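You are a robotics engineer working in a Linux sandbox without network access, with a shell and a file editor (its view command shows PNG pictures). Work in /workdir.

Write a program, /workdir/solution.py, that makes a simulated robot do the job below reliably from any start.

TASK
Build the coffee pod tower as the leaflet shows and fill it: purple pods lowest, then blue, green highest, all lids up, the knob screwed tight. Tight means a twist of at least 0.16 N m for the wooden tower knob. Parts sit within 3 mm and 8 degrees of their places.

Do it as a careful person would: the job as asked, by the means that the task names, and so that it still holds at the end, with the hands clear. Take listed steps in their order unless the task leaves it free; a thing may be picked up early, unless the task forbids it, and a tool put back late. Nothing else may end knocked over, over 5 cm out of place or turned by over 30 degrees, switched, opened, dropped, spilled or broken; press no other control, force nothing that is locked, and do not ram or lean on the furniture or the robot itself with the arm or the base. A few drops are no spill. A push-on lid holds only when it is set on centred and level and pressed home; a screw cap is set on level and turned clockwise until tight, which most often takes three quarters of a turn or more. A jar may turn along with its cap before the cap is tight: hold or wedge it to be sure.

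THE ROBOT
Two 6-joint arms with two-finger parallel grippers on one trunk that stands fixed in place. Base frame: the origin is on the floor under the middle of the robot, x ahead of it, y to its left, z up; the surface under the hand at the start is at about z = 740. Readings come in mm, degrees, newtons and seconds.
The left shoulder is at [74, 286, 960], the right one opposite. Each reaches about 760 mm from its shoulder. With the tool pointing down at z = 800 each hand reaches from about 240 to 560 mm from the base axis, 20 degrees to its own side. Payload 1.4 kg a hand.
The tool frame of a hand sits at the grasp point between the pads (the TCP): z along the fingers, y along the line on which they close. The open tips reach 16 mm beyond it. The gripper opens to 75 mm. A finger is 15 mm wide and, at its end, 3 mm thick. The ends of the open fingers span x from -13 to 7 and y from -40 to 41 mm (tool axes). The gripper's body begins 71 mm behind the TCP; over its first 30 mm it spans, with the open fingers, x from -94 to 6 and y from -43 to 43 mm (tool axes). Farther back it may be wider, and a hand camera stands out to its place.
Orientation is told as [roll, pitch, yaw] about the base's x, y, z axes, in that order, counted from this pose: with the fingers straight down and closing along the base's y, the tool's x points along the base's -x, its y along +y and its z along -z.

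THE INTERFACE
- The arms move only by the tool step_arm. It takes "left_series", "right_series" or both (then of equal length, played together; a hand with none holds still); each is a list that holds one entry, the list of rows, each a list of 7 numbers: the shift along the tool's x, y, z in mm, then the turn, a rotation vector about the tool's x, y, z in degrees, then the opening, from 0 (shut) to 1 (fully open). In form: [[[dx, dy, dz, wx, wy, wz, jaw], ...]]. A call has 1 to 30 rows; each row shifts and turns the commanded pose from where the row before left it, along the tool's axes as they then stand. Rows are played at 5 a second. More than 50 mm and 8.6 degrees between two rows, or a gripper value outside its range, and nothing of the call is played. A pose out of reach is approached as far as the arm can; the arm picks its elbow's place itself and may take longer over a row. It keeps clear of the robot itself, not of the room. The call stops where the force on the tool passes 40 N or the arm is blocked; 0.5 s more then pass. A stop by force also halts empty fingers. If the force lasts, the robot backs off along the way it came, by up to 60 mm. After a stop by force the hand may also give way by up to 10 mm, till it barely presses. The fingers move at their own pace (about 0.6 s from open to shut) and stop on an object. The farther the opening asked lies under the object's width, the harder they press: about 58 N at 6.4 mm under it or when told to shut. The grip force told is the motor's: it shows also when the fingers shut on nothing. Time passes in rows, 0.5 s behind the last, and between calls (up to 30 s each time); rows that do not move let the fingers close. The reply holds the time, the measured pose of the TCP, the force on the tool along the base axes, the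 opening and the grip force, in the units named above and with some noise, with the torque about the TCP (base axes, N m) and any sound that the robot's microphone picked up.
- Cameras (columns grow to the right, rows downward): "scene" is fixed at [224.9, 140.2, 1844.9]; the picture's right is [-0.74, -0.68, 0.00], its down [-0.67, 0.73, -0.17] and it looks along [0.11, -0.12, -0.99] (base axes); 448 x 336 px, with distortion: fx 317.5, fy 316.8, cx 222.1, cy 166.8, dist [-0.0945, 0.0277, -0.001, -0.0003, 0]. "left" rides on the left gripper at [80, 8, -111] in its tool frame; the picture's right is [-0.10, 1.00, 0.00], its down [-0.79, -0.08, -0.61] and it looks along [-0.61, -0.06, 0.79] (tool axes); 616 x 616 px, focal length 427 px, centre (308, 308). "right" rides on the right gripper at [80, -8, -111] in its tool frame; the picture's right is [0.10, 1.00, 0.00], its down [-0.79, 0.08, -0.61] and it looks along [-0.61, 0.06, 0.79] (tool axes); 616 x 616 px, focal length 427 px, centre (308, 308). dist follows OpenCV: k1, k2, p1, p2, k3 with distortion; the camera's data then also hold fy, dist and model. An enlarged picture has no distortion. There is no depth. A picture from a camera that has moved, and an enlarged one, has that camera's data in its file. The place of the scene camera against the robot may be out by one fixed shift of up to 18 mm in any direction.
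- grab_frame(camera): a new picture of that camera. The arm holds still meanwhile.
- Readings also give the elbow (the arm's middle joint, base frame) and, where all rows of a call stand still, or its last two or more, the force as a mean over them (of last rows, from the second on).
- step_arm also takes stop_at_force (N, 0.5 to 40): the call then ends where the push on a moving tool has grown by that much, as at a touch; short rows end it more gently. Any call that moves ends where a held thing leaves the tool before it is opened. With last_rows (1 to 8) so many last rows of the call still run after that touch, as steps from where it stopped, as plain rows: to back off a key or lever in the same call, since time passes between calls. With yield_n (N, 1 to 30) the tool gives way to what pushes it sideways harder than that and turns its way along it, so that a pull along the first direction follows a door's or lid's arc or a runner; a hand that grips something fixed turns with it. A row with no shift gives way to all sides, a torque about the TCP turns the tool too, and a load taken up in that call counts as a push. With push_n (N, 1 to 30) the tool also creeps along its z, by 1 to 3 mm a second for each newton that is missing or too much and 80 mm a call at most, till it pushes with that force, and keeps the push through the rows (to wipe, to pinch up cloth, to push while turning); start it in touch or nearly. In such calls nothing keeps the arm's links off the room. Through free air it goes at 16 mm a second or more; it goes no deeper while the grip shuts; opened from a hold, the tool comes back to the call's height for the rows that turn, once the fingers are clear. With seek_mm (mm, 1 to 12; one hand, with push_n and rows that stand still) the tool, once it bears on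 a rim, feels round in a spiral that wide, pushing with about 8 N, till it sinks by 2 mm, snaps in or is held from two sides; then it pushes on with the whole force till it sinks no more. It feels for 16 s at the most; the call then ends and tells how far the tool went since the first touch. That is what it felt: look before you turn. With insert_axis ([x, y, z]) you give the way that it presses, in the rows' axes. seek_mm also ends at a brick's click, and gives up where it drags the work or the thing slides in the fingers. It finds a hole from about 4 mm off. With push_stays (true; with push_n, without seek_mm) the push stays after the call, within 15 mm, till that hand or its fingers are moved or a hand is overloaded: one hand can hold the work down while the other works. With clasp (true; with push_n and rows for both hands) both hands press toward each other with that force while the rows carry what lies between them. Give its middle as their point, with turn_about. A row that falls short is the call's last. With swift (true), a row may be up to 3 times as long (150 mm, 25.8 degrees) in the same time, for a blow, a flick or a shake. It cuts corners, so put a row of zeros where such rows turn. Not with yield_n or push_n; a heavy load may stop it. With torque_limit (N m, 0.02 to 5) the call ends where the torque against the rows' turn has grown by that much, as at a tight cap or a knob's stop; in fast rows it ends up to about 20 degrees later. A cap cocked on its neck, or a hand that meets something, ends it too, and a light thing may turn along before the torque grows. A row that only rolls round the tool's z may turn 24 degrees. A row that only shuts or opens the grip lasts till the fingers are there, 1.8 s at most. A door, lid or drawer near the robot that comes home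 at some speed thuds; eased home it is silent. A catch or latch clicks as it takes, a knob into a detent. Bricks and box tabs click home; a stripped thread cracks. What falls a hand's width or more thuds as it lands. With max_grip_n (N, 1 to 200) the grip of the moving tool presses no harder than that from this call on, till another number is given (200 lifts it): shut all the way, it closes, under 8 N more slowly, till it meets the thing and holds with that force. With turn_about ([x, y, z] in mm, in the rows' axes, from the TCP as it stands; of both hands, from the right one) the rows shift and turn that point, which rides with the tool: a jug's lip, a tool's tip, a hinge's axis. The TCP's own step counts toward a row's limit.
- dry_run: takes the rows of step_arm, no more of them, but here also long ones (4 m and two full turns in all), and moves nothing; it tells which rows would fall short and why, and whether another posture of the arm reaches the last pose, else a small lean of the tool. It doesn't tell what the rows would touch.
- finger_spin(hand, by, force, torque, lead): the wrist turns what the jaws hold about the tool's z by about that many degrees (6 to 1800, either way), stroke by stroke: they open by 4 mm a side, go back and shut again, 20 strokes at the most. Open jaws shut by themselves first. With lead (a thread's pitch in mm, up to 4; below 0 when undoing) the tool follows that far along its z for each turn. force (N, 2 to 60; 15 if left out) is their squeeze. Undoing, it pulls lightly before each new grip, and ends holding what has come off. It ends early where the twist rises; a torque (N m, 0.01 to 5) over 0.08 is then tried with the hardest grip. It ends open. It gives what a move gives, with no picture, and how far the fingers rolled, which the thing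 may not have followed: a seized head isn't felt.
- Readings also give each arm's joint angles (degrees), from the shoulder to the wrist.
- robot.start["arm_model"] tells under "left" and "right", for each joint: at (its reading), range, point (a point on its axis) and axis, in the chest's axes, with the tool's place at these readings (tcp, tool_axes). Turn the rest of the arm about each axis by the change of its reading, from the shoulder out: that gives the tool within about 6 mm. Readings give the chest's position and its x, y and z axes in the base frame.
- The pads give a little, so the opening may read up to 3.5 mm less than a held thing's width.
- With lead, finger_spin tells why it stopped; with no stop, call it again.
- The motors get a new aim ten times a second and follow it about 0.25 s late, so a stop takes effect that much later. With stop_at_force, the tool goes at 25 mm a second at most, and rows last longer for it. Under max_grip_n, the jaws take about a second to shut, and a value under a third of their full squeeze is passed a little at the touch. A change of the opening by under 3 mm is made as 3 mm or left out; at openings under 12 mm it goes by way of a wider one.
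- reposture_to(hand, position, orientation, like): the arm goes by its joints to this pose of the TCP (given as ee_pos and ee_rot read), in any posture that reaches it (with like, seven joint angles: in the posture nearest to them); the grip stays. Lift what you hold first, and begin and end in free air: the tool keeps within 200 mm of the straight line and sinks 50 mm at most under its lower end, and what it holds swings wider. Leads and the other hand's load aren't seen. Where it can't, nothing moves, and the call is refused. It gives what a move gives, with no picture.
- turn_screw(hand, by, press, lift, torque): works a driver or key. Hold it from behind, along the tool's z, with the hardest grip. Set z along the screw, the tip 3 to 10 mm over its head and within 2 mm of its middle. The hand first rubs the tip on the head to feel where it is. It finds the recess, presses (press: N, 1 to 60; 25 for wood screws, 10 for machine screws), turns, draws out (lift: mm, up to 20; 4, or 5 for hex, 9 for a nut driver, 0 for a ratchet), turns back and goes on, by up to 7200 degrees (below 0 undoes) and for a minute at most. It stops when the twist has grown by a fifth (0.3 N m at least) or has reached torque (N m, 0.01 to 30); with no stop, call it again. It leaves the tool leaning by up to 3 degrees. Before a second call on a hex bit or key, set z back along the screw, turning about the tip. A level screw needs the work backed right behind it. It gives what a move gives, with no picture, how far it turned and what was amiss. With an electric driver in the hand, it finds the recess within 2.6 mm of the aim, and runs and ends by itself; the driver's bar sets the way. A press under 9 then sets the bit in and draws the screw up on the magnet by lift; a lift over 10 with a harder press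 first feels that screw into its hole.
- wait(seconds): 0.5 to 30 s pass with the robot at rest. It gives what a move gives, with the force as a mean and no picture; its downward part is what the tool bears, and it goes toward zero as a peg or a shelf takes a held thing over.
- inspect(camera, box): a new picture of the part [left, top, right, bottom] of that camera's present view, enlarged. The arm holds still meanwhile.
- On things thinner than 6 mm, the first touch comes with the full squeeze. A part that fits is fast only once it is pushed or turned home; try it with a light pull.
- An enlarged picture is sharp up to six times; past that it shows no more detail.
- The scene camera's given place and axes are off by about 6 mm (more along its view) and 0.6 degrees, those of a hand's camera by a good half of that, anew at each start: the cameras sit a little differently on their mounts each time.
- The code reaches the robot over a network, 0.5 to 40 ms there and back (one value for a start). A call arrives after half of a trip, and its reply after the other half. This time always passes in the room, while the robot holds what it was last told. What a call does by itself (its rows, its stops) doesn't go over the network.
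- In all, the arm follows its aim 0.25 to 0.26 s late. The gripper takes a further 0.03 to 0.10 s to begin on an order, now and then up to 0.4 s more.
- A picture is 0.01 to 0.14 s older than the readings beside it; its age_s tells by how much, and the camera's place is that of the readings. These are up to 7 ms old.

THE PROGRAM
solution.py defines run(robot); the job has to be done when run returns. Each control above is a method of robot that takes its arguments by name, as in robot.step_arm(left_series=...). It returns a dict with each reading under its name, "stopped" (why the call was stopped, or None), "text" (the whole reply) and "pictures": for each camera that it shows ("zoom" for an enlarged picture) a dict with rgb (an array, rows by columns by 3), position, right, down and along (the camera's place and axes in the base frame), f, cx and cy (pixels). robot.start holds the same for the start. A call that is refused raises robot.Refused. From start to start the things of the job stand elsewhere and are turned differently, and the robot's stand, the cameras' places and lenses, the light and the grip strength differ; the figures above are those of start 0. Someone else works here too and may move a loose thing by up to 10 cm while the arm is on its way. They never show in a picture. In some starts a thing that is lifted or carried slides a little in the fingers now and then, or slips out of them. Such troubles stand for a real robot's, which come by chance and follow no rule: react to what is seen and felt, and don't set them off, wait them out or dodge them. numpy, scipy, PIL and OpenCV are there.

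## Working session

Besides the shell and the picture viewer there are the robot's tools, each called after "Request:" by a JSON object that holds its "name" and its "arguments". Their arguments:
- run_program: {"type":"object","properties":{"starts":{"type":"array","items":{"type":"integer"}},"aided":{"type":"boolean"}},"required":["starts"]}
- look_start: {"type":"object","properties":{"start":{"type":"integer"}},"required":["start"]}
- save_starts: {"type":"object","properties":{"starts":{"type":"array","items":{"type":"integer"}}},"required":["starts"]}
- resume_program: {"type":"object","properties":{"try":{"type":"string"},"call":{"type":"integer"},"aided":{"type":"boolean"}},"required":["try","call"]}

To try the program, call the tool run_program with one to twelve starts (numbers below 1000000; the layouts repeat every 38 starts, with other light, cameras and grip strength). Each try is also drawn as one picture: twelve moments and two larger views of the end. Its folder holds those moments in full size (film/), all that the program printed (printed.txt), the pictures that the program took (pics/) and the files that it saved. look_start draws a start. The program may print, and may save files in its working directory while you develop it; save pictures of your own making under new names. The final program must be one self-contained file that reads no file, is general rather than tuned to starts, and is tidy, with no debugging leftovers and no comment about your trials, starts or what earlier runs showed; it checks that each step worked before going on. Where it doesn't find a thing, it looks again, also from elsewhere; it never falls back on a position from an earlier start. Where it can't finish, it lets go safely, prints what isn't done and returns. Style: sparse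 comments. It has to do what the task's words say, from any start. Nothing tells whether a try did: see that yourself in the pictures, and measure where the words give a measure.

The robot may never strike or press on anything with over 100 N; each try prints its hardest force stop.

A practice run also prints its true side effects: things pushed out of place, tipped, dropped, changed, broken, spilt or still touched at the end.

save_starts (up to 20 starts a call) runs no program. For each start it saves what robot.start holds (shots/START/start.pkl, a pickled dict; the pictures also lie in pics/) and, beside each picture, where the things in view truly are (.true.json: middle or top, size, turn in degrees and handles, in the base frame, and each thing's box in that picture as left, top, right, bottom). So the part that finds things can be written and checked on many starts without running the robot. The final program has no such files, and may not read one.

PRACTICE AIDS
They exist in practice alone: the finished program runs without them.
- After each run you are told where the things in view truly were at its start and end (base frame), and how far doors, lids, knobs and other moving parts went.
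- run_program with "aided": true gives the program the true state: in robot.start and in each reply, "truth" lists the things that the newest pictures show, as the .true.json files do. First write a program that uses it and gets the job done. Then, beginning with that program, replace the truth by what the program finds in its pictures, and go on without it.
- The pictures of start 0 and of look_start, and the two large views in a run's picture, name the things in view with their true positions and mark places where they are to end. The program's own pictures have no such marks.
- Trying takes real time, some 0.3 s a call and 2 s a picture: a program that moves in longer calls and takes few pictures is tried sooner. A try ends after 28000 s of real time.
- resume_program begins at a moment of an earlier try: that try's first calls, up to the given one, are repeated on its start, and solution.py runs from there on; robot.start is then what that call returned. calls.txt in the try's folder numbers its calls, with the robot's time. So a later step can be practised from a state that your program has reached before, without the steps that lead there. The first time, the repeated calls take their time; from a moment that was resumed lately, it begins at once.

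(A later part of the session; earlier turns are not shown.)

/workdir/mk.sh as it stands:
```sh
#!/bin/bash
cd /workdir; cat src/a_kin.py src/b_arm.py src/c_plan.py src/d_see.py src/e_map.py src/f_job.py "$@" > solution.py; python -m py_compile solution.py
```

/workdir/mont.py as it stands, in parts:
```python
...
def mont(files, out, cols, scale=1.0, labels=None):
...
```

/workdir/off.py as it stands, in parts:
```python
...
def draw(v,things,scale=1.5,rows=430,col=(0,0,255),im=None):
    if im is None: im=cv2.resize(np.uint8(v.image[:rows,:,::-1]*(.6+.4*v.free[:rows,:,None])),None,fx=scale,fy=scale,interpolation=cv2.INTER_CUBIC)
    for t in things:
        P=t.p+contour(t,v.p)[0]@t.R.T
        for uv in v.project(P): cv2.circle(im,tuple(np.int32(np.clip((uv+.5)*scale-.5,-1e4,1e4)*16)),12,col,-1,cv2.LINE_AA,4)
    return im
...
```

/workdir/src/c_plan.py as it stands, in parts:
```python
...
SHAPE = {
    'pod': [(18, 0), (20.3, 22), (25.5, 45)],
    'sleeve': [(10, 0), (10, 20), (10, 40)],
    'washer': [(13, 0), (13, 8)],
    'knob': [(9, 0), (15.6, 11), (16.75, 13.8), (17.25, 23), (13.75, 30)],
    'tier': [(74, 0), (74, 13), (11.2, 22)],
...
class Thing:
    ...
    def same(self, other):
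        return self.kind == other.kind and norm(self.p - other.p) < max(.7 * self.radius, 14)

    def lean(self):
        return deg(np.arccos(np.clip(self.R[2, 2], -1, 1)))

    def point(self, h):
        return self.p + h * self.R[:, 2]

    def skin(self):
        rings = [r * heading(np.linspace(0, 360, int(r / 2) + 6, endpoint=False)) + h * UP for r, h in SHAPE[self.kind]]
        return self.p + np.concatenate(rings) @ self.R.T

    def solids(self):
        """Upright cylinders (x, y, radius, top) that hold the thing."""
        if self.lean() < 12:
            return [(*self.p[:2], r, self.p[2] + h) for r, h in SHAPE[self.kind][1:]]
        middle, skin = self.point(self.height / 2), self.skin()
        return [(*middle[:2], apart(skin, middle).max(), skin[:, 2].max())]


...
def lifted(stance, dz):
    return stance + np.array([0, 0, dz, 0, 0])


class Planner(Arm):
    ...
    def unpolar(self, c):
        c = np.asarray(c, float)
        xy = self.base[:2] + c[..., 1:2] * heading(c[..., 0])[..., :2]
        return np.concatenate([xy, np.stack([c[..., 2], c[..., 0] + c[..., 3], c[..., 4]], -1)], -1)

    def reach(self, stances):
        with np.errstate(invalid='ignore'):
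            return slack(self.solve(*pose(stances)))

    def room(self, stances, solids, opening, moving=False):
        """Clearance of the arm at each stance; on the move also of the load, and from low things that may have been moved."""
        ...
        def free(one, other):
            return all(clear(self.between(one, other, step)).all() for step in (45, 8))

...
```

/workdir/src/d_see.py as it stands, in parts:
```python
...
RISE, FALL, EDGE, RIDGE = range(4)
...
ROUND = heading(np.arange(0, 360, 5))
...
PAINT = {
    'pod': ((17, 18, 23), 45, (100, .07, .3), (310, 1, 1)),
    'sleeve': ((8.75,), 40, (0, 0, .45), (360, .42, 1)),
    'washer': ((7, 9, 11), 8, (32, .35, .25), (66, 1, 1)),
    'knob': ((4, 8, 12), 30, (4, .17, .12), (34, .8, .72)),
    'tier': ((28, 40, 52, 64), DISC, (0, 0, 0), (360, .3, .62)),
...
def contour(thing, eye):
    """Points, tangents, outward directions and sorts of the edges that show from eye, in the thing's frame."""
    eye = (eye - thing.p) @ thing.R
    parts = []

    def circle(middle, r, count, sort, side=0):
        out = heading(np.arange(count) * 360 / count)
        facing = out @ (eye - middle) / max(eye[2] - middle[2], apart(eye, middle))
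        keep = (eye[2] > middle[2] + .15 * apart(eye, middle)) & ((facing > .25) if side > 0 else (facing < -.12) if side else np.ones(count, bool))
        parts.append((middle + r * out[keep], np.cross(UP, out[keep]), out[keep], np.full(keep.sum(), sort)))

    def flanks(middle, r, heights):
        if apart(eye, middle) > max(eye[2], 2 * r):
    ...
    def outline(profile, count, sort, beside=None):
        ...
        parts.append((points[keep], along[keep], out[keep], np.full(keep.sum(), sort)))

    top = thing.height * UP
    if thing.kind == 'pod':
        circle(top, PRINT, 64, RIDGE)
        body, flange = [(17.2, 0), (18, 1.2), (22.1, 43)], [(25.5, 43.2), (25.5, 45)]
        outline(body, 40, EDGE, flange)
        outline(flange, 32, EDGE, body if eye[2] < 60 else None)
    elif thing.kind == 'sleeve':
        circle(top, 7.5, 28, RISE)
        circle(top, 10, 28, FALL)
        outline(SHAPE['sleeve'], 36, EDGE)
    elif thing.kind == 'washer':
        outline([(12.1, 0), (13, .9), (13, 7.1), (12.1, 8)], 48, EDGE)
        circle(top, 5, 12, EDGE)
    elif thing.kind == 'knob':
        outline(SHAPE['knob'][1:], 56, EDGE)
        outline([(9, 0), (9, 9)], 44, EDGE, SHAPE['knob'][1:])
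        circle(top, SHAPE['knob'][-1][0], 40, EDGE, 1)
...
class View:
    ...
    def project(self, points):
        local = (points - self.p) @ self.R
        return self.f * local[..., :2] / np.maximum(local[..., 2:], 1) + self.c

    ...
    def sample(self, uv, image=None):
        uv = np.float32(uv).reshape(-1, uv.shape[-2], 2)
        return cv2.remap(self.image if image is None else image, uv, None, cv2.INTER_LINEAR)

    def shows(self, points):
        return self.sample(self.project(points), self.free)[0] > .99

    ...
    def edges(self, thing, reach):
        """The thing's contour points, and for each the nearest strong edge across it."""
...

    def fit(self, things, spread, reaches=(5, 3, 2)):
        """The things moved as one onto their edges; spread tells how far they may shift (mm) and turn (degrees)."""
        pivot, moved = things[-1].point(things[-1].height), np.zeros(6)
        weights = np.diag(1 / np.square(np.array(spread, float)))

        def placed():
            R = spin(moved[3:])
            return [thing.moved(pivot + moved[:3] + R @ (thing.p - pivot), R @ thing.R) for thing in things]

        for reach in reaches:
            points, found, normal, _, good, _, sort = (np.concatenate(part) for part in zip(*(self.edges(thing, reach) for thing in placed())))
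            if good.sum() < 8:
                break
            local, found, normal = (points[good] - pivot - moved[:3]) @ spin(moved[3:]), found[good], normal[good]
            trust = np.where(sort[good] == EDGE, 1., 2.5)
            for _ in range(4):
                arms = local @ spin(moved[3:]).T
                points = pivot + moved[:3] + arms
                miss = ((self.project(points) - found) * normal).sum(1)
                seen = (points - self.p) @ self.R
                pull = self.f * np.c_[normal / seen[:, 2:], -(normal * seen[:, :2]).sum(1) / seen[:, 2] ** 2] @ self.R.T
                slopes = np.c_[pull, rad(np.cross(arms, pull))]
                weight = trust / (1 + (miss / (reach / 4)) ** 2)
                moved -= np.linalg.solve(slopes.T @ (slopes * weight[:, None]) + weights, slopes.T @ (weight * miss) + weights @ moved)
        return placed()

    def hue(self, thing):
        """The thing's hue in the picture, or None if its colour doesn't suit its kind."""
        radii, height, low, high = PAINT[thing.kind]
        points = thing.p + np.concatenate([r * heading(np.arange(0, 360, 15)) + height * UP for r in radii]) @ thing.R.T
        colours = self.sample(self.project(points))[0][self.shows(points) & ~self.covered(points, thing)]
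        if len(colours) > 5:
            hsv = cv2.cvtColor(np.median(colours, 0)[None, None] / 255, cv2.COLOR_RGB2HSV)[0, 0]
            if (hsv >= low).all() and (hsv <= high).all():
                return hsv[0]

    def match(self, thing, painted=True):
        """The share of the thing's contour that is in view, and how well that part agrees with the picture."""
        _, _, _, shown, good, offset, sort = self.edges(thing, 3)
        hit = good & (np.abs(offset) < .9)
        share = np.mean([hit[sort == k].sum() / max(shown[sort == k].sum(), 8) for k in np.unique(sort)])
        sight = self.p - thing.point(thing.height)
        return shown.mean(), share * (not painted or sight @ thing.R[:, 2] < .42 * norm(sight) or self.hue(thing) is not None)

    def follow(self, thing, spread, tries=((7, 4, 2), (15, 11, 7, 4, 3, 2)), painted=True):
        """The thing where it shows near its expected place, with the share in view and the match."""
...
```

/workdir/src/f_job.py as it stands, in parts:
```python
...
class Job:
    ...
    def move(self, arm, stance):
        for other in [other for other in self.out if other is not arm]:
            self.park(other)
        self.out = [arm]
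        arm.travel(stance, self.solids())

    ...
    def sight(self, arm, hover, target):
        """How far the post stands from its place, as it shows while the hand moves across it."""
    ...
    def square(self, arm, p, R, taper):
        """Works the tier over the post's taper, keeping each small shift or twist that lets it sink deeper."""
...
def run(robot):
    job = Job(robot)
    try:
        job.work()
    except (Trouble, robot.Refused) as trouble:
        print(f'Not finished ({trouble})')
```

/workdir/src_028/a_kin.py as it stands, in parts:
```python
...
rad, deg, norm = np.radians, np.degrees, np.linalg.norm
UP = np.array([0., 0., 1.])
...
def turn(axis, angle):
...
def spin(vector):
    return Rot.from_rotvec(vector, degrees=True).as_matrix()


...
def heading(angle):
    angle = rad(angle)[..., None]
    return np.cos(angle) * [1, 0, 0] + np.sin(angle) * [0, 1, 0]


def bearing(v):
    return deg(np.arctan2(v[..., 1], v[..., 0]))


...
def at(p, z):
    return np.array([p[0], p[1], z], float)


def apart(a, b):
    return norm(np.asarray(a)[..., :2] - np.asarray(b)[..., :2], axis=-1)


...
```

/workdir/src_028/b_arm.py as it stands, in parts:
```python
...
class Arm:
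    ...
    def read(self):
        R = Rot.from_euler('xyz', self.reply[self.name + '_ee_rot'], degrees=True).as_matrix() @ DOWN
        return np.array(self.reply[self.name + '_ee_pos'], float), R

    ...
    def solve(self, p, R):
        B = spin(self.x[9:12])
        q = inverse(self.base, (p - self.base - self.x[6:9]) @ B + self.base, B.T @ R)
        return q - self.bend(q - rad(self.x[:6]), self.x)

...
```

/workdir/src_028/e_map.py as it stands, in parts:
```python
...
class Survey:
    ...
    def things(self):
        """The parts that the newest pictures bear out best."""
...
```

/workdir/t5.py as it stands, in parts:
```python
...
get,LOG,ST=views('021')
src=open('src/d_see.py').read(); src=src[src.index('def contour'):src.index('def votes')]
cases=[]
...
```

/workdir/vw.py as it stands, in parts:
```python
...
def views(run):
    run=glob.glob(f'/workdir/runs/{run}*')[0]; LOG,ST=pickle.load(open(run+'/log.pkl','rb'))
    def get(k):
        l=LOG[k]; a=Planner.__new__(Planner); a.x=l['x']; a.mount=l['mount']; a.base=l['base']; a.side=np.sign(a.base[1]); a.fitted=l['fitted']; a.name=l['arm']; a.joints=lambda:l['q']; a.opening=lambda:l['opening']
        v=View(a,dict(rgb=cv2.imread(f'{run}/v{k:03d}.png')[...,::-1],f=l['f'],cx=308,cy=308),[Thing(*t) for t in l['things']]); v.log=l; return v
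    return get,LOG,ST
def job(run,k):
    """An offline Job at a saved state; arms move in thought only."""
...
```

View /workdir/view/m.png

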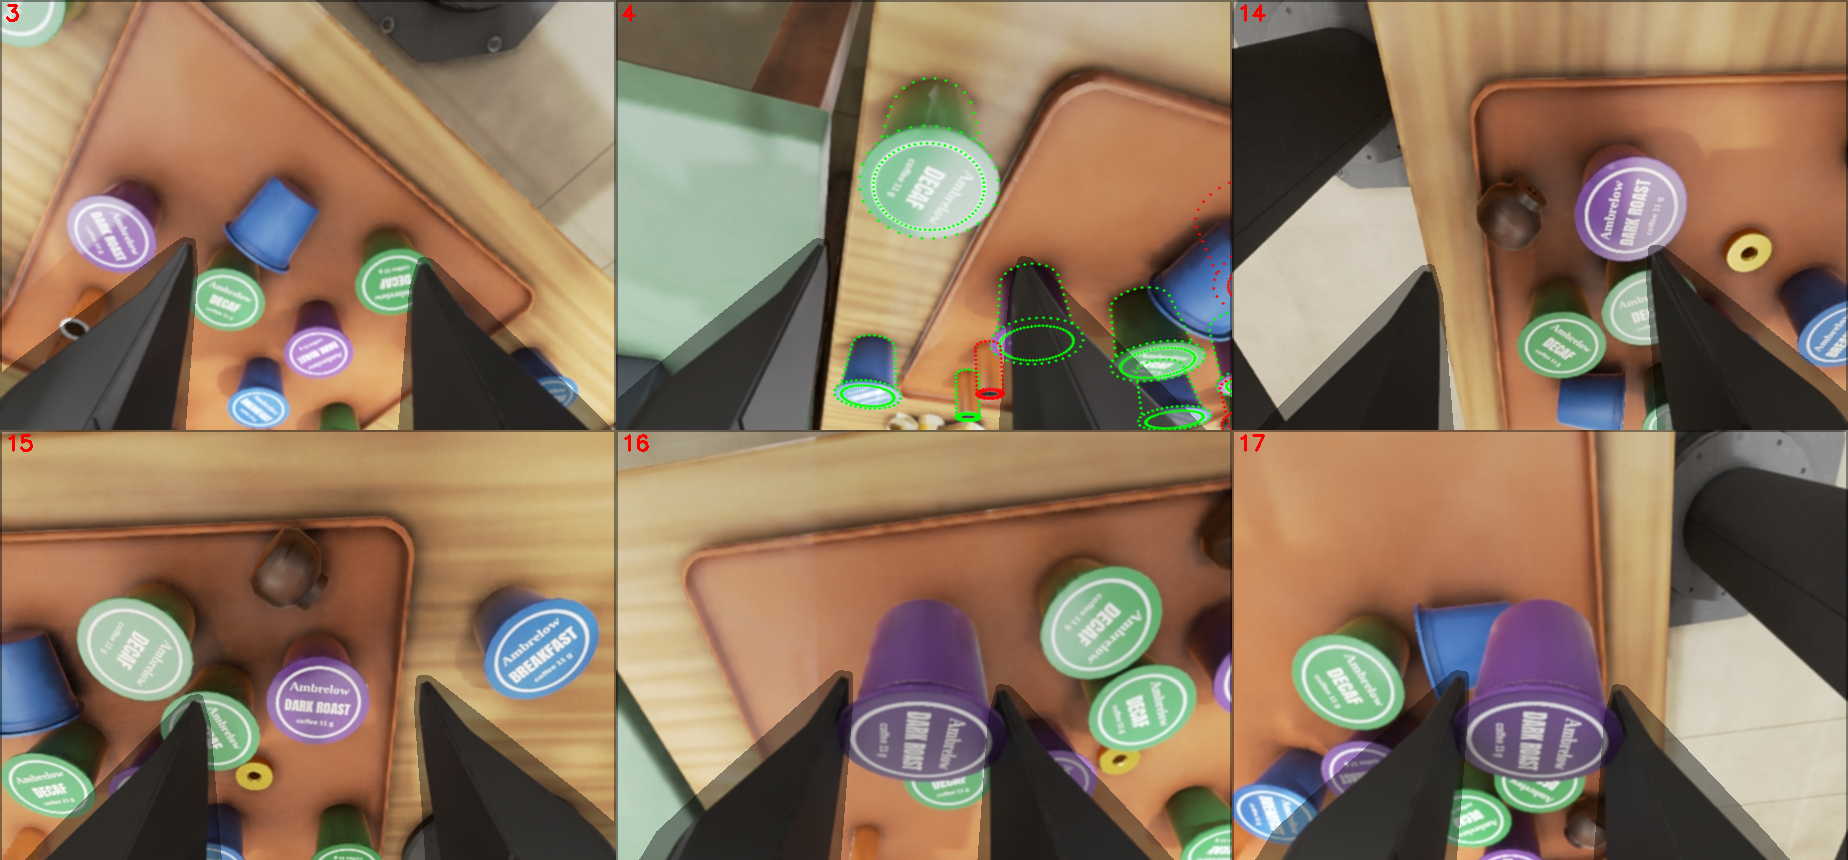

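```bash
cd /workdir; export OMP_NUM_THREADS=1; cat > t23.py <<'E'
from vw import *
J=job('028_start4',7); J.loose=[]; a=J.left; a.shunned=[]; a.x=Arm.PRIOR.copy(); Planner.rear=800
for tilt,z in ((30,762),(25,762),(-45,762),(-52,780),(25,780)):
    print('tilt',tilt)
    for tw in (0,30,60,90,110):
        S=a.unpolar(np.array([[0,r,z,tw,tilt] for r in range(220,620,25)],float))
        re=np.minimum(a.reach(S),a.reach(lifted(S,50))); ro=a.room(S,[(0,0,1,1)],40)
        print('  ',tw,' '.join(f'{r}' if x>4 and y>3 else ' . ' if x<=4 else ' x ' for r,x,y in zip(range(220,620,25),re,ro)))
E
python t23.py
```

```text
tilt 30
   0 220 245 270 295 320  .   .   .   .   .   .   .   .   .   .   . 
   30 220 245 270 295 320  .   .   .   .   .   .   .   .   .   .   . 
   60 220 245 270 295 320 345 370 395  .   .   .   .   .   .   .   . 
   90 220 245 270 295 320 345 370 395 420 445 470 495  .   .   .   . 
   110 220 245 270 295 320 345 370 395 420 445 470 495 520 545  .   . 
tilt 25
   0 220 245 270 295 320 345  .   .   .   .   .   .   .   .   .   . 
   30 220 245 270 295 320 345 370  .   .   .   .   .   .   .   .   . 
   60 220 245 270 295 320 345 370 395 420  .   .   .   .   .   .   . 
   90 220 245 270 295 320 345 370 395 420 445 470 495  .   .   .   . 
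   110 220 245 270 295 320 345 370 395 420 445 470 495 520 545  .   . 
tilt -45
   0  .   .   x  295 320 345 370 395 420 445 470 495 520 545 570 595
   30  .   x   x  295 320 345 370 395 420 445 470 495 520 545 570 595
   60 220 245 270 295 320 345 370 395 420 445 470 495 520 545 570  . 
   90  .   .   .  295 320 345 370 395 420 445 470 495  .   .   .   . 
   110  .   .   .   .   .   .   .   .   .   .   .   .   .   .   .   . 
tilt -52
   0  .   .   .  295 320 345 370 395 420 445 470 495 520 545 570 595
   30  .   .   x  295 320 345 370 395 420 445 470 495 520 545 570 595
   60 220 245 270 295 320 345 370 395 420 445 470 495 520 545 570 595
   90  .   .   .   .   .   .   .  395 420 445 470  .   .   .   .   . 
   110  .   .   .   .   .   .   .   .   .   .   .   .   .   .   .   . 
tilt 25
   0 220 245 270 295 320  .   .   .   .   .   .   .   .   .   .   . 
   30 220 245 270 295 320 345  .   .   .   .   .   .   .   .   .   . 
   60 220 245 270 295 320 345 370 395 420  .   .   .   .   .   .   . 
   90 220 245 270 295 320 345 370 395 420 445 470 495  .   .   .   . 
   110 220 245 270 295 320 345 370 395 420 445 470 495 520 545  .   . 
```

```bash
cd /workdir; python - <<'E'
def sub(f,a,b,n=1):
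    s=open(f).read(); assert s.count(a)>=1,(f,a); open(f,'w').write(s.replace(a,b,n))
c='src/c_plan.py'; j='src/f_job.py'; d='src/d_see.py'; b='src/b_arm.py'
sub(c,"""    def point(self, h):
        return self.p + h * self.R[:, 2]
""","""    def fallen(self):
        return self.lean() > 12 and self.kind not in ('tier', 'foot')

    def point(self, h):
        return self.p + h * self.R[:, 2]

    def middle(self):
        return self.point(self.height / 2)

    def flipped(self):
        return self.moved(self.point(self.height), self.R * [1, -1, -1])

    def laid(self, p, R):
        \"\"\"The thing turned like this, with its middle over p and its lowest point level with p.\"\"\"
        thing = self.moved(0 * UP, R)
        return thing.moved(p - at(thing.middle(), thing.skin()[:, 2].min()))
""")
sub(c,"norm(self.p - other.p) < max(.7 * self.radius, 14)","norm(self.middle() - other.middle()) < max(.7 * self.radius, 14)")
sub(c,"middle, skin = self.point(self.height / 2), self.skin()","middle, skin = self.middle(), self.skin()")
sub(d,"""    elif thing.kind == 'sleeve':
        circle(top, 7.5, 28, RISE)
""","""    elif thing.kind == 'sleeve' and thing.fallen():
        outline(SHAPE['sleeve'], 48, EDGE)
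        circle(top, 7.5, 16, EDGE)
    elif thing.kind == 'sleeve':
        circle(top, 7.5, 28, RISE)
""")
sub(d,"""    eye = (eye - thing.p) @ thing.R
    parts = []
""","""    eye = (eye - thing.p) @ thing.R
    parts = []
""")
s=open(d).read()
a=s.index("    def fit(self, things, spread, reaches=(5, 3, 2)):"); e=s.index("    def hue(self, thing):")
s=s[:a]+'''    def pull(self, points, found, normal):
        """How far the points miss the edges found for them, and how that changes as they move."""
        seen = (points - self.p) @ self.R
        slopes = self.f * np.c_[normal / seen[:, 2:], -(normal * seen[:, :2]).sum(1) / seen[:, 2] ** 2] @ self.R.T
        return ((self.project(points) - found) * normal).sum(1), slopes

    def fit(self, things, spread, reaches=(5, 3, 2), others=()):
        """The things moved as one onto their edges; spread tells how far they may shift (mm) and turn (degrees)."""
        pivot, moved = things[-1].middle() if things[-1].fallen() else things[-1].point(things[-1].height), np.zeros(6)
        weights = np.diag(1 / np.square(np.array(spread, float)))

        def placed():
            R = spin(moved[3:])
            return [thing.moved(pivot + moved[:3] + R @ (thing.p - pivot), R @ thing.R) for thing in things]

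        for reach in reaches:
            seen = []
            for view in (self, *others):
                points, found, normal, _, good, _, sort = (np.concatenate(part) for part in zip(*(view.edges(thing, reach) for thing in placed())))
                if good.sum() >= 8:
                    seen.append((view, (points[good] - pivot - moved[:3]) @ spin(moved[3:]), found[good], normal[good], np.where(sort[good] == EDGE, 1., 2.5)))
            for _ in range(4 * bool(seen)):
                A, b = weights, weights @ moved
                for view, local, found, normal, trust in seen:
                    arms = local @ spin(moved[3:]).T
                    miss, pull = view.pull(pivot + moved[:3] + arms, found, normal)
                    slopes = np.c_[pull, rad(np.cross(arms, pull))]
                    weight = trust / (1 + (miss / (reach / 4)) ** 2)
                    A, b = A + slopes.T @ (slopes * weight[:, None]), b + slopes.T @ (weight * miss)
                moved -= np.linalg.solve(A, b)
        return placed()

'''+s[e:]
open(d,'w').write(s)
sub(d,"""        colours = self.sample(self.project(points))[0][self.shows""","""        if thing.fallen():
            points = thing.middle() + thing.radius * (.4 * UP + .25 * ROUND) + np.linspace(-.2, .2, len(ROUND))[:, None] * thing.height * thing.R[:, 2]
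        colours = self.sample(self.project(points))[0][self.shows""")
sub(d,"""        return shown.mean(), share * (not painted or sight @ thing.R[:, 2] < .42 * norm(sight) or self.hue(thing) is not None)""","""        return shown.mean(), share * (not painted or sight[2] < .42 * norm(sight) or self.hue(thing) is not None)""")
s=open(d).read()
s+='''
    def tumbled(self, name, ground):
        """Guesses at a thing of this name that lies anyhow over one of the ground's points, the best first."""
        model = Thing(name.split()[-1], 0 * UP)
        gy, gx = np.gradient(cv2.GaussianBlur(np.log(self.image + 10), (0, 0), 1.), axis=(0, 1))
        grain = np.dstack([(gx * gx - gy * gy).sum(2), (2 * gx * gy).sum(2)])
        grain *= self.free[..., None] / (norm(grain, axis=2, keepdims=True) + .002)
        for thing in self.things:
            for uv in np.int32(self.project(thing.p + contour(thing, self.p)[0] @ thing.R.T)).tolist():
                cv2.circle(grain, uv, 3, (0, 0), -1)
        grain = cv2.GaussianBlur(grain, (0, 0), 2.5)
        ground = ground[self.shows(ground + 10 * UP) & (apart(ground, self.p) < 1.1 * (self.p[2] - ground[:, 2]))]
        cells = np.unique(ground // [90, 90, 30], axis=0, return_inverse=True)[1].ravel()
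        angles = [(0, 0), (0, 180)] + [(yaw, lean) for lean in (45, 85) for yaw in range(0, 360, 15)]
        poses = [model.laid(0 * UP, turn(2, rad(yaw)) @ turn(1, rad(lean))) for yaw, lean in angles]
        scores = np.zeros((len(ground), len(poses)))
        for cell in np.unique(cells):
            places = ground[cells == cell]
            middle = places.mean(0)
            for k, thing in enumerate(poses):
                points, along = (part @ thing.R.T for part in contour(thing, self.p - middle)[:2])
                points = points + thing.p
                angle = 2 * bearing(self.project(middle + points + .1 * along) - self.project(middle + points))
                scores[cells == cell, k] = -(self.sample(self.project(places[:, None] + points), grain) * heading(angle)[:, :2]).sum(2).mean(1)
        guesses, best = [], scores.max(1)
        while len(guesses) < 8 and best.max(initial=0) > .12:
            k = best.argmax()
            thing = poses[scores[k].argmax()]
            guesses.append((thing.moved(thing.p + ground[k]), best[k]))
            best[apart(ground, ground[k]) < 9] = 0
        return guesses
'''
open(d,'w').write(s)
E
cat > t24.py <<'E'
from vw import *
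def level(J,things):
    P=J.ground.points.reshape(-1,3).copy(); P[:,2]=J.ground.level(P)
    for t in things:
        for x,y,r,top in t.solids():
            if r>12: P[:,2]=np.maximum(P[:,2],top*(apart(P,[x,y])<r))
    return P
FALLEN=(5,5,4,10,10,10)
def test(run,k,name,true,ims):
    v=get(k); v.things=[t for t in v.things if apart(t.p,true)>30 and not (run.startswith('029') and t.kind=='pod' and not t.colour)]
    t0=time.time(); G=v.tumbled(name,level(J,v.things)); t1=time.time(); R=[]
    for g,s in G:
        f,seen,share=v.follow(g,FALLEN,[(9,6,4,3,2)]); R.append((share,seen,s,f))
    print(run,k,name,f'{t1-t0:.1f}s',' | '.join(f"{'*' if apart(f.middle(),true)<25 else ''}{s:.2f} sh{share:.2f} l{f.lean():.0f}" for share,seen,s,f in R))
    im=draw(v,[r[3] for r in R if r[0]<=.5],1); draw(v,[r[3] for r in R if r[0]>.5],1,im=im,col=(0,255,0)); ims.append(im)
if __name__=='__main__':
    ims=[]
    get,LOG,ST=views('028_start6'); J=job('028_start6',10)
    for k in (65,68,70,132,151,152): test('028',k,'sleeve',[436,76],ims)
    get,LOG,ST=views('029_start6')
    for k in (3,15,17): test('029',k,'blue pod',[372,-115],ims)
    for k in (14,15,16): test('029',k,'knob',[330,33],ims)
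    mont(ims,'/workdir/view/m.png',3,1)
E
OMP_NUM_THREADS=1 python t24.py
```

```text
Traceback (most recent call last):
  File "/workdir/t24.py", line 19, in <module>
    for k in (65,68,70,132,151,152): test('028',k,'sleeve',[436,76],ims)
                                     ~~~~^^^^^^^^^^^^^^^^^^^^^^^^^^^^^^^
  File "/workdir/t24.py", line 11, in test
    t0=time.time(); G=v.tumbled(name,level(J,v.things)); t1=time.time(); R=[]
                      ~~~~~~~~~^^^^^^^^^^^^^^^^^^^^^^^^
  File "/workdir/src/d_see.py", line 365, in tumbled
    ground = ground[self.shows(ground + 10 * UP) & (apart(ground, self.p) < 1.1 * (self.p[2] - ground[:, 2]))]
                    ~~~~~~~~~~^^^^^^^^^^^^^^^^^^
  File "/workdir/src/d_see.py", line 177, in shows
    return self.sample(self.project(points), self.free)[0] > .99
           ~~~~~~~~~~~^^^^^^^^^^^^^^^^^^^^^^^^^^^^^^^^^
  File "/workdir/src/d_see.py", line 174, in sample
    return cv2.remap(self.image if image is None else image, uv, None, cv2.INTER_LINEAR)
           ~~~~~~~~~^^^^^^^^^^^^^^^^^^^^^^^^^^^^^^^^^^^^^^^^^^^^^^^^^^^^^^^^^^^^^^^^^^^^
cv2.error: OpenCV(4.12.0) /io/opencv/modules/imgproc/src/imgwarp.cpp:1713: error: (-215:Assertion failed) dst.cols < SHRT_MAX && dst.rows < SHRT_MAX && src.cols < SHRT_MAX && src.rows < SHRT_MAX in function 'remap'
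```

View /workdir/view/m.png

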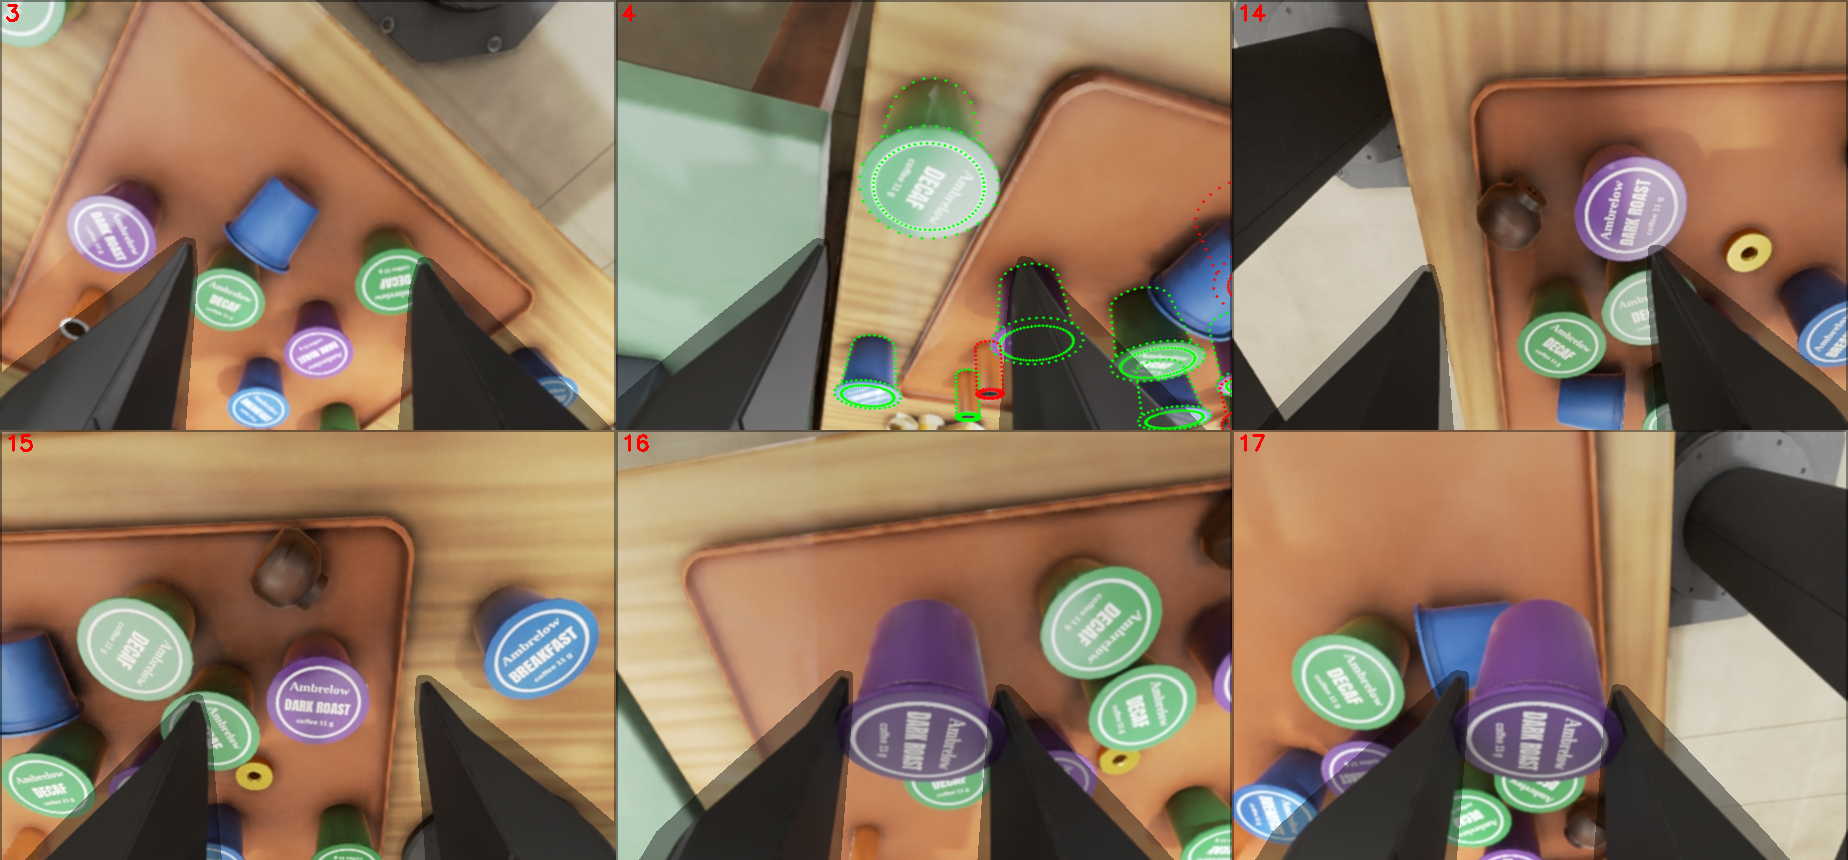

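```bash
cd /workdir; python - <<'E'
def sub(f,a,b,n=1):
    s=open(f).read(); assert s.count(a)>=1,(f,a); open(f,'w').write(s.replace(a,b,n))
d='src/d_see.py'
sub(d,"""        ground = ground[self.shows(ground + 10 * UP) & (apart(ground, self.p) < 1.1 * (self.p[2] - ground[:, 2]))]
""","""        paint = self.free * (cv2.inRange(cv2.cvtColor(self.image / 255, cv2.COLOR_RGB2HSV), *PAINT[model.kind][2:]) > 0)
        ground = ground[apart(ground, self.p) < np.minimum(1.1 * (self.p[2] - ground[:, 2]), 350)]
        ground = ground[self.sample(self.project(ground + model.radius * UP), cv2.blur(paint, (15, 15)))[0] > .3]
""")
E
OMP_NUM_THREADS=1 python t24.py
```

```text
028 65 sleeve 2.3s *0.41 sh0.52 l93 | 0.29 sh0.00 l44 | 0.27 sh0.40 l85 | 0.24 sh0.00 l85 | 0.24 sh0.38 l174 | 0.24 sh0.39 l81 | 0.23 sh0.00 l45 | 0.23 sh0.00 l46
028 68 sleeve 2.0s *0.43 sh0.64 l76 | *0.30 sh0.42 l87 | 0.28 sh0.50 l85 | 0.26 sh0.40 l91 | 0.25 sh0.35 l87 | 0.24 sh0.00 l82 | 0.23 sh0.00 l85 | 0.23 sh0.48 l78
028 70 sleeve 0.7s 0.25 sh0.27 l45 | 0.25 sh0.00 l40 | 0.20 sh0.00 l79 | 0.19 sh0.21 l46 | 0.18 sh0.14 l85 | 0.17 sh0.00 l45 | 0.16 sh0.35 l45 | 0.16 sh0.00 l83
028 132 sleeve 0.6s *0.41 sh0.77 l77 | *0.22 sh0.23 l86 | 0.19 sh0.31 l83 | 0.17 sh0.00 l92 | *0.17 sh0.29 l86 | 0.17 sh0.00 l88 | 0.16 sh0.00 l45 | 0.16 sh0.00 l85
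028 151 sleeve 2.6s 0.25 sh0.44 l84 | 0.25 sh0.62 l86 | 0.24 sh0.63 l83 | 0.23 sh0.44 l94 | 0.23 sh0.66 l81 | 0.23 sh0.41 l45 | 0.22 sh0.34 l92 | 0.22 sh0.52 l87
028 152 sleeve 1.1s 0.26 sh0.00 l84 | 0.26 sh0.36 l171 | 0.25 sh0.38 l87 | 0.25 sh0.35 l83 | 0.25 sh0.25 l87 | 0.25 sh0.25 l85 | 0.24 sh0.36 l88 | 0.24 sh0.35 l85
029 3 blue pod 2.0s *0.58 sh0.76 l86 | *0.40 sh0.29 l32 | *0.36 sh0.28 l40 | *0.36 sh0.22 l2 | *0.36 sh0.28 l45 | *0.34 sh0.18 l172 | *0.26 sh0.21 l53 | 0.24 sh0.19 l44
029 15 blue pod 2.4s 0.35 sh0.00 l83 | 0.35 sh0.00 l65 | *0.34 sh0.64 l80 | 0.34 sh0.95 l0 | 0.33 sh0.00 l48 | 0.32 sh0.42 l77 | 0.31 sh0.24 l45 | 0.31 sh0.38 l46
029 17 blue pod 1.5s *0.35 sh0.74 l87 | 0.32 sh0.00 l93 | 0.31 sh0.00 l86 | 0.29 sh0.81 l0 | 0.28 sh0.00 l43 | 0.26 sh0.31 l45 | 0.25 sh0.42 l84 | 0.25 sh0.00 l168
029 14 knob 3.7s *0.37 sh0.65 l171 | 0.35 sh0.38 l168 | 0.25 sh0.32 l36 | 0.25 sh0.15 l171 | 0.24 sh0.30 l83 | 0.22 sh0.00 l4 | 0.21 sh0.00 l47 | *0.21 sh0.33 l13
029 15 knob 3.3s *0.39 sh0.46 l174 | 0.36 sh0.41 l169 | 0.29 sh0.40 l43 | *0.29 sh0.49 l89 | 0.27 sh0.31 l89 | *0.26 sh0.22 l39 | 0.25 sh0.27 l43 | 0.23 sh0.25 l7
029 16 knob 2.0s 0.25 sh0.26 l36 | 0.22 sh0.32 l43 | 0.20 sh0.00 l91 | 0.20 sh0.31 l43 | 0.19 sh0.34 l99 | 0.19 sh0.31 l100 | *0.19 sh0.27 l93 | *0.18 sh0.34 l1
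```

View /workdir/view/m.png

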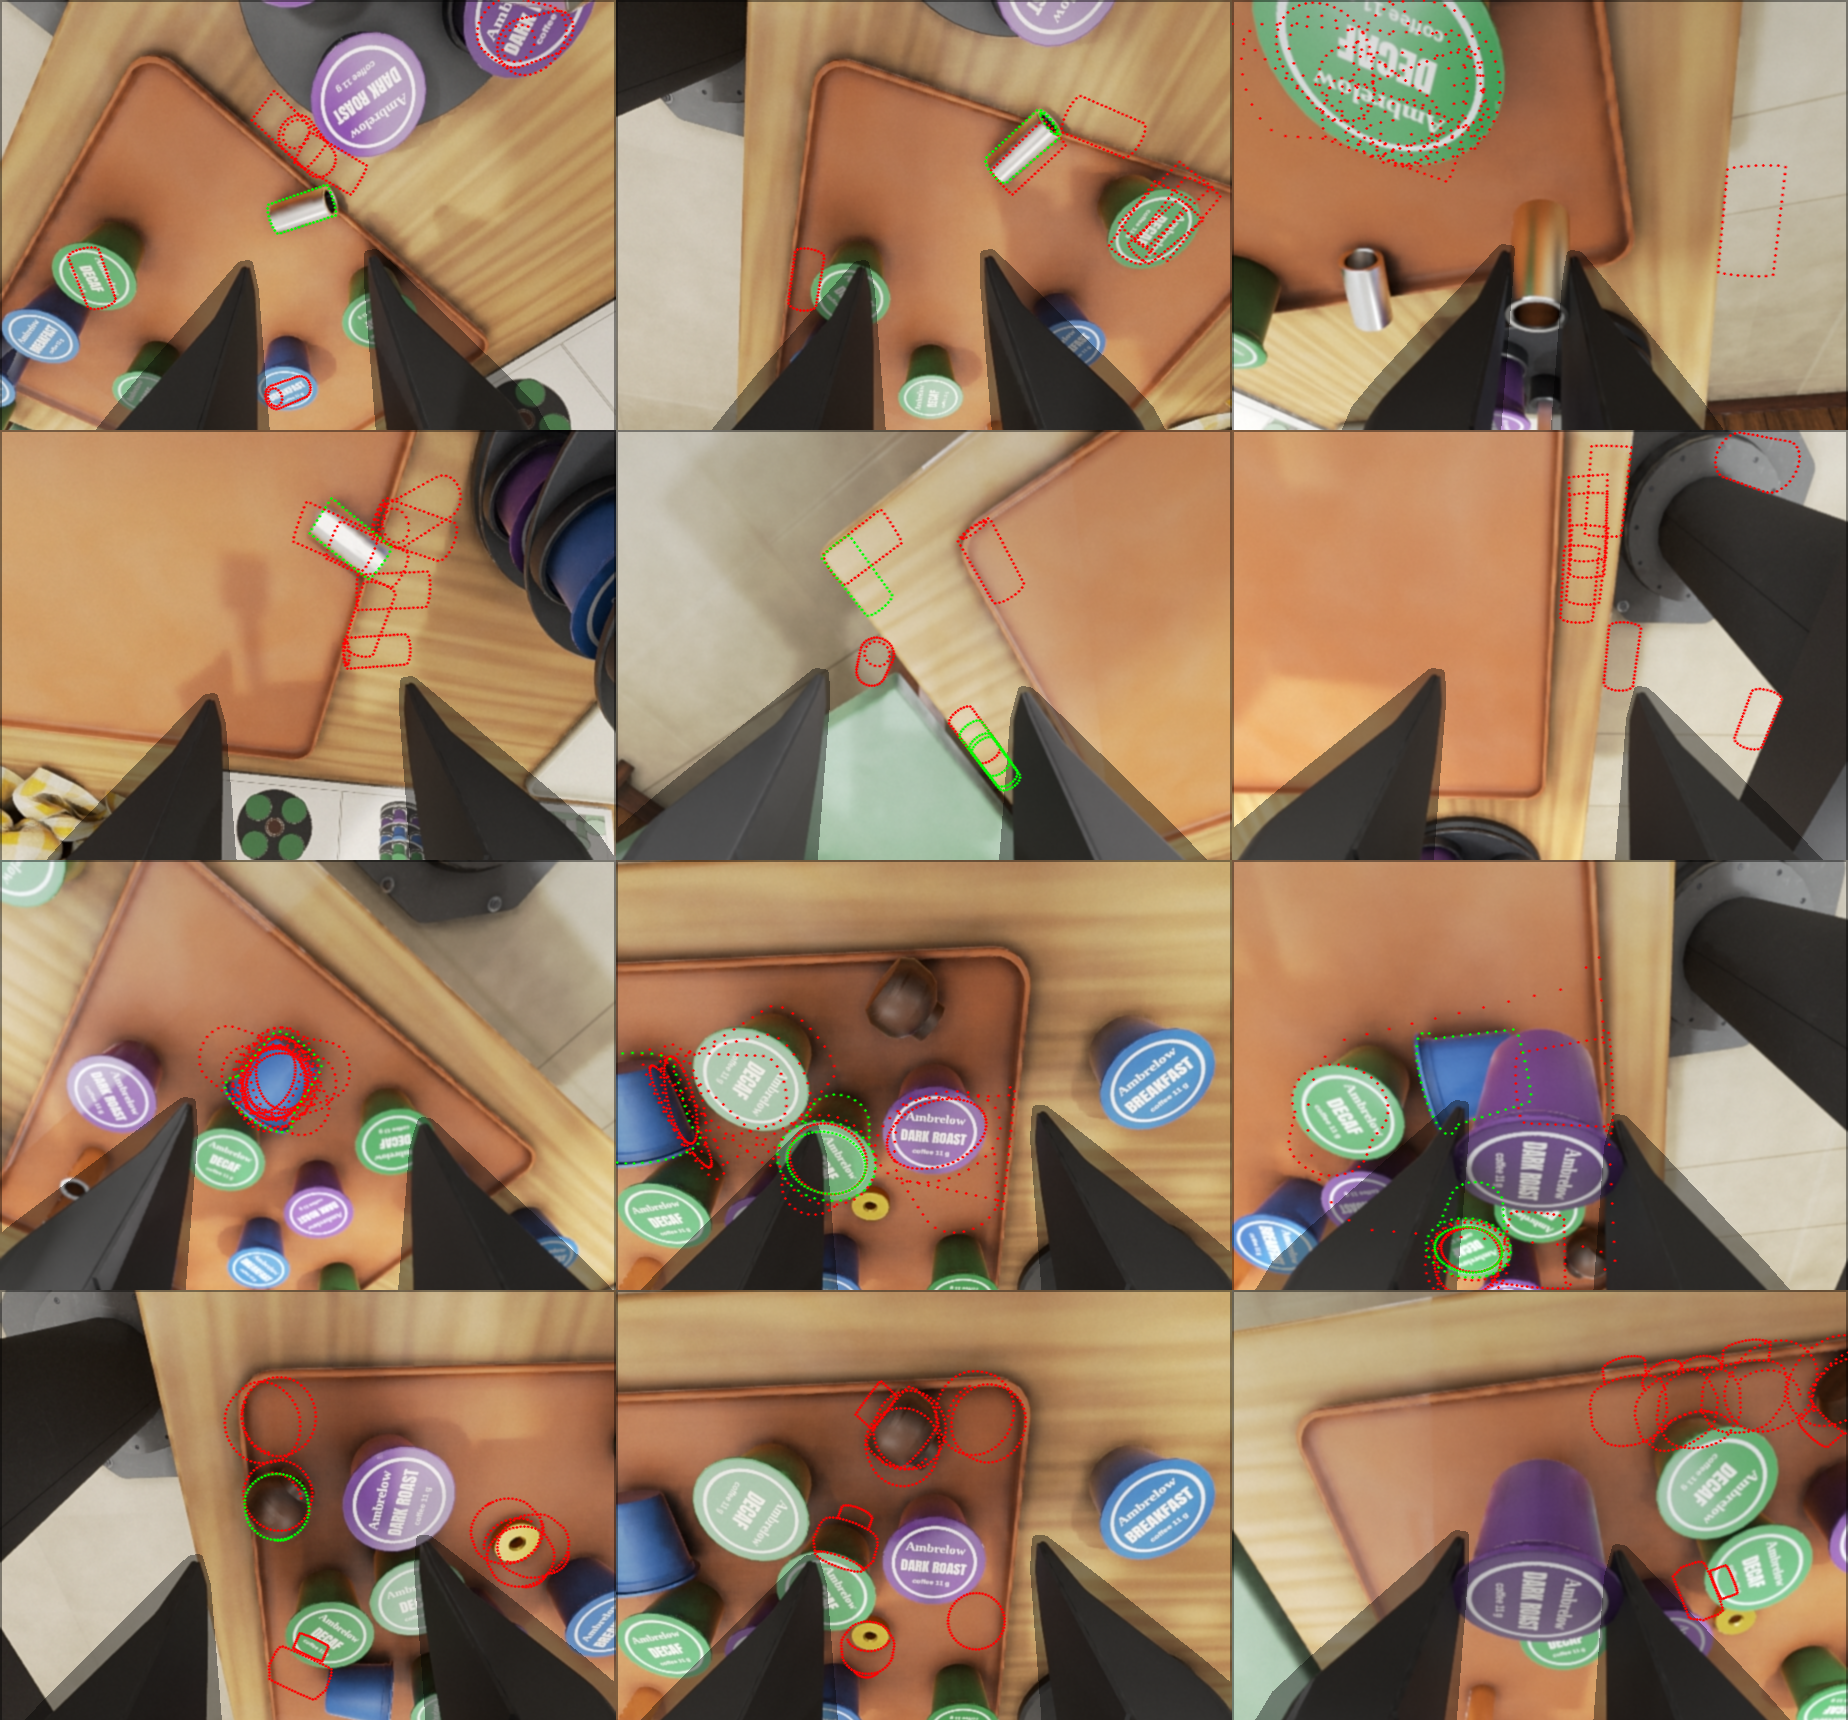

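```bash
cd /workdir; cat > t25.py <<'E'
from vw import *
get,LOG,ST=views('029_start6'); ims=[]
print([t for t in LOG[14]['truth'] if 'knob' in t['name']])
V=[get(14),get(15)]
for v in V: v.things=[]
best=None
for prof in ([(15.6, 11), (16.75, 13.8), (17.25, 23), (13.75, 30)],[(11.5,7),(15.6, 11), (16.75, 13.8), (17.25, 23), (13.75, 30)],[(9,6),(15.6, 11), (16.75, 13.8), (17.25, 23), (13.75, 30)],[(13,8),(15.6, 11), (16.75, 13.8), (17.25, 23), (13.75, 30)]):
    SHAPE['knob']=[(9,0)]+prof; R=[]
    for yaw in range(0,360,20):
      for dx in (-4,0,4):
        g=Thing('knob',0*UP).laid(np.array([332.+dx,30,744]),turn(2,rad(yaw))@turn(1,rad(85)))
        f,=V[0].fit([g],(5,5,3,10,10,10),(11,7,4,3,2),V[1:]); R.append((np.mean([v.match(f,False)[1] for v in V]),f))
    s,f=max(R,key=lambda r:r[0]); print(s,f.middle(),f.lean(),bearing(f.R[:,2]))
    for v in V:
        u=v.project(f.middle()); im=draw(v,[f],4,col=(0,255,0)); im=np.uint8(255*(im/255.)**.7); ims.append(cv2.getRectSubPix(im,(450,450),tuple(map(float,u*4))))
mont(ims,'/workdir/view/m.png',4,1)
E
OMP_NUM_THREADS=1 python t25.py
```

```text
[]
0.28905342624854824 [326.7   30.44 759.13] 81.24223960909875 -111.6941248998206
0.26087962962962963 [326.33  30.46 759.81] 100.24816325340176 143.66187997124837
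0.30957446808510636 [323.72  32.74 759.85] 74.50846273384319 -153.13166820602262
0.2997835497835498 [326.67  31.57 762.72] 90.37328363780448 -101.10711188483644
```

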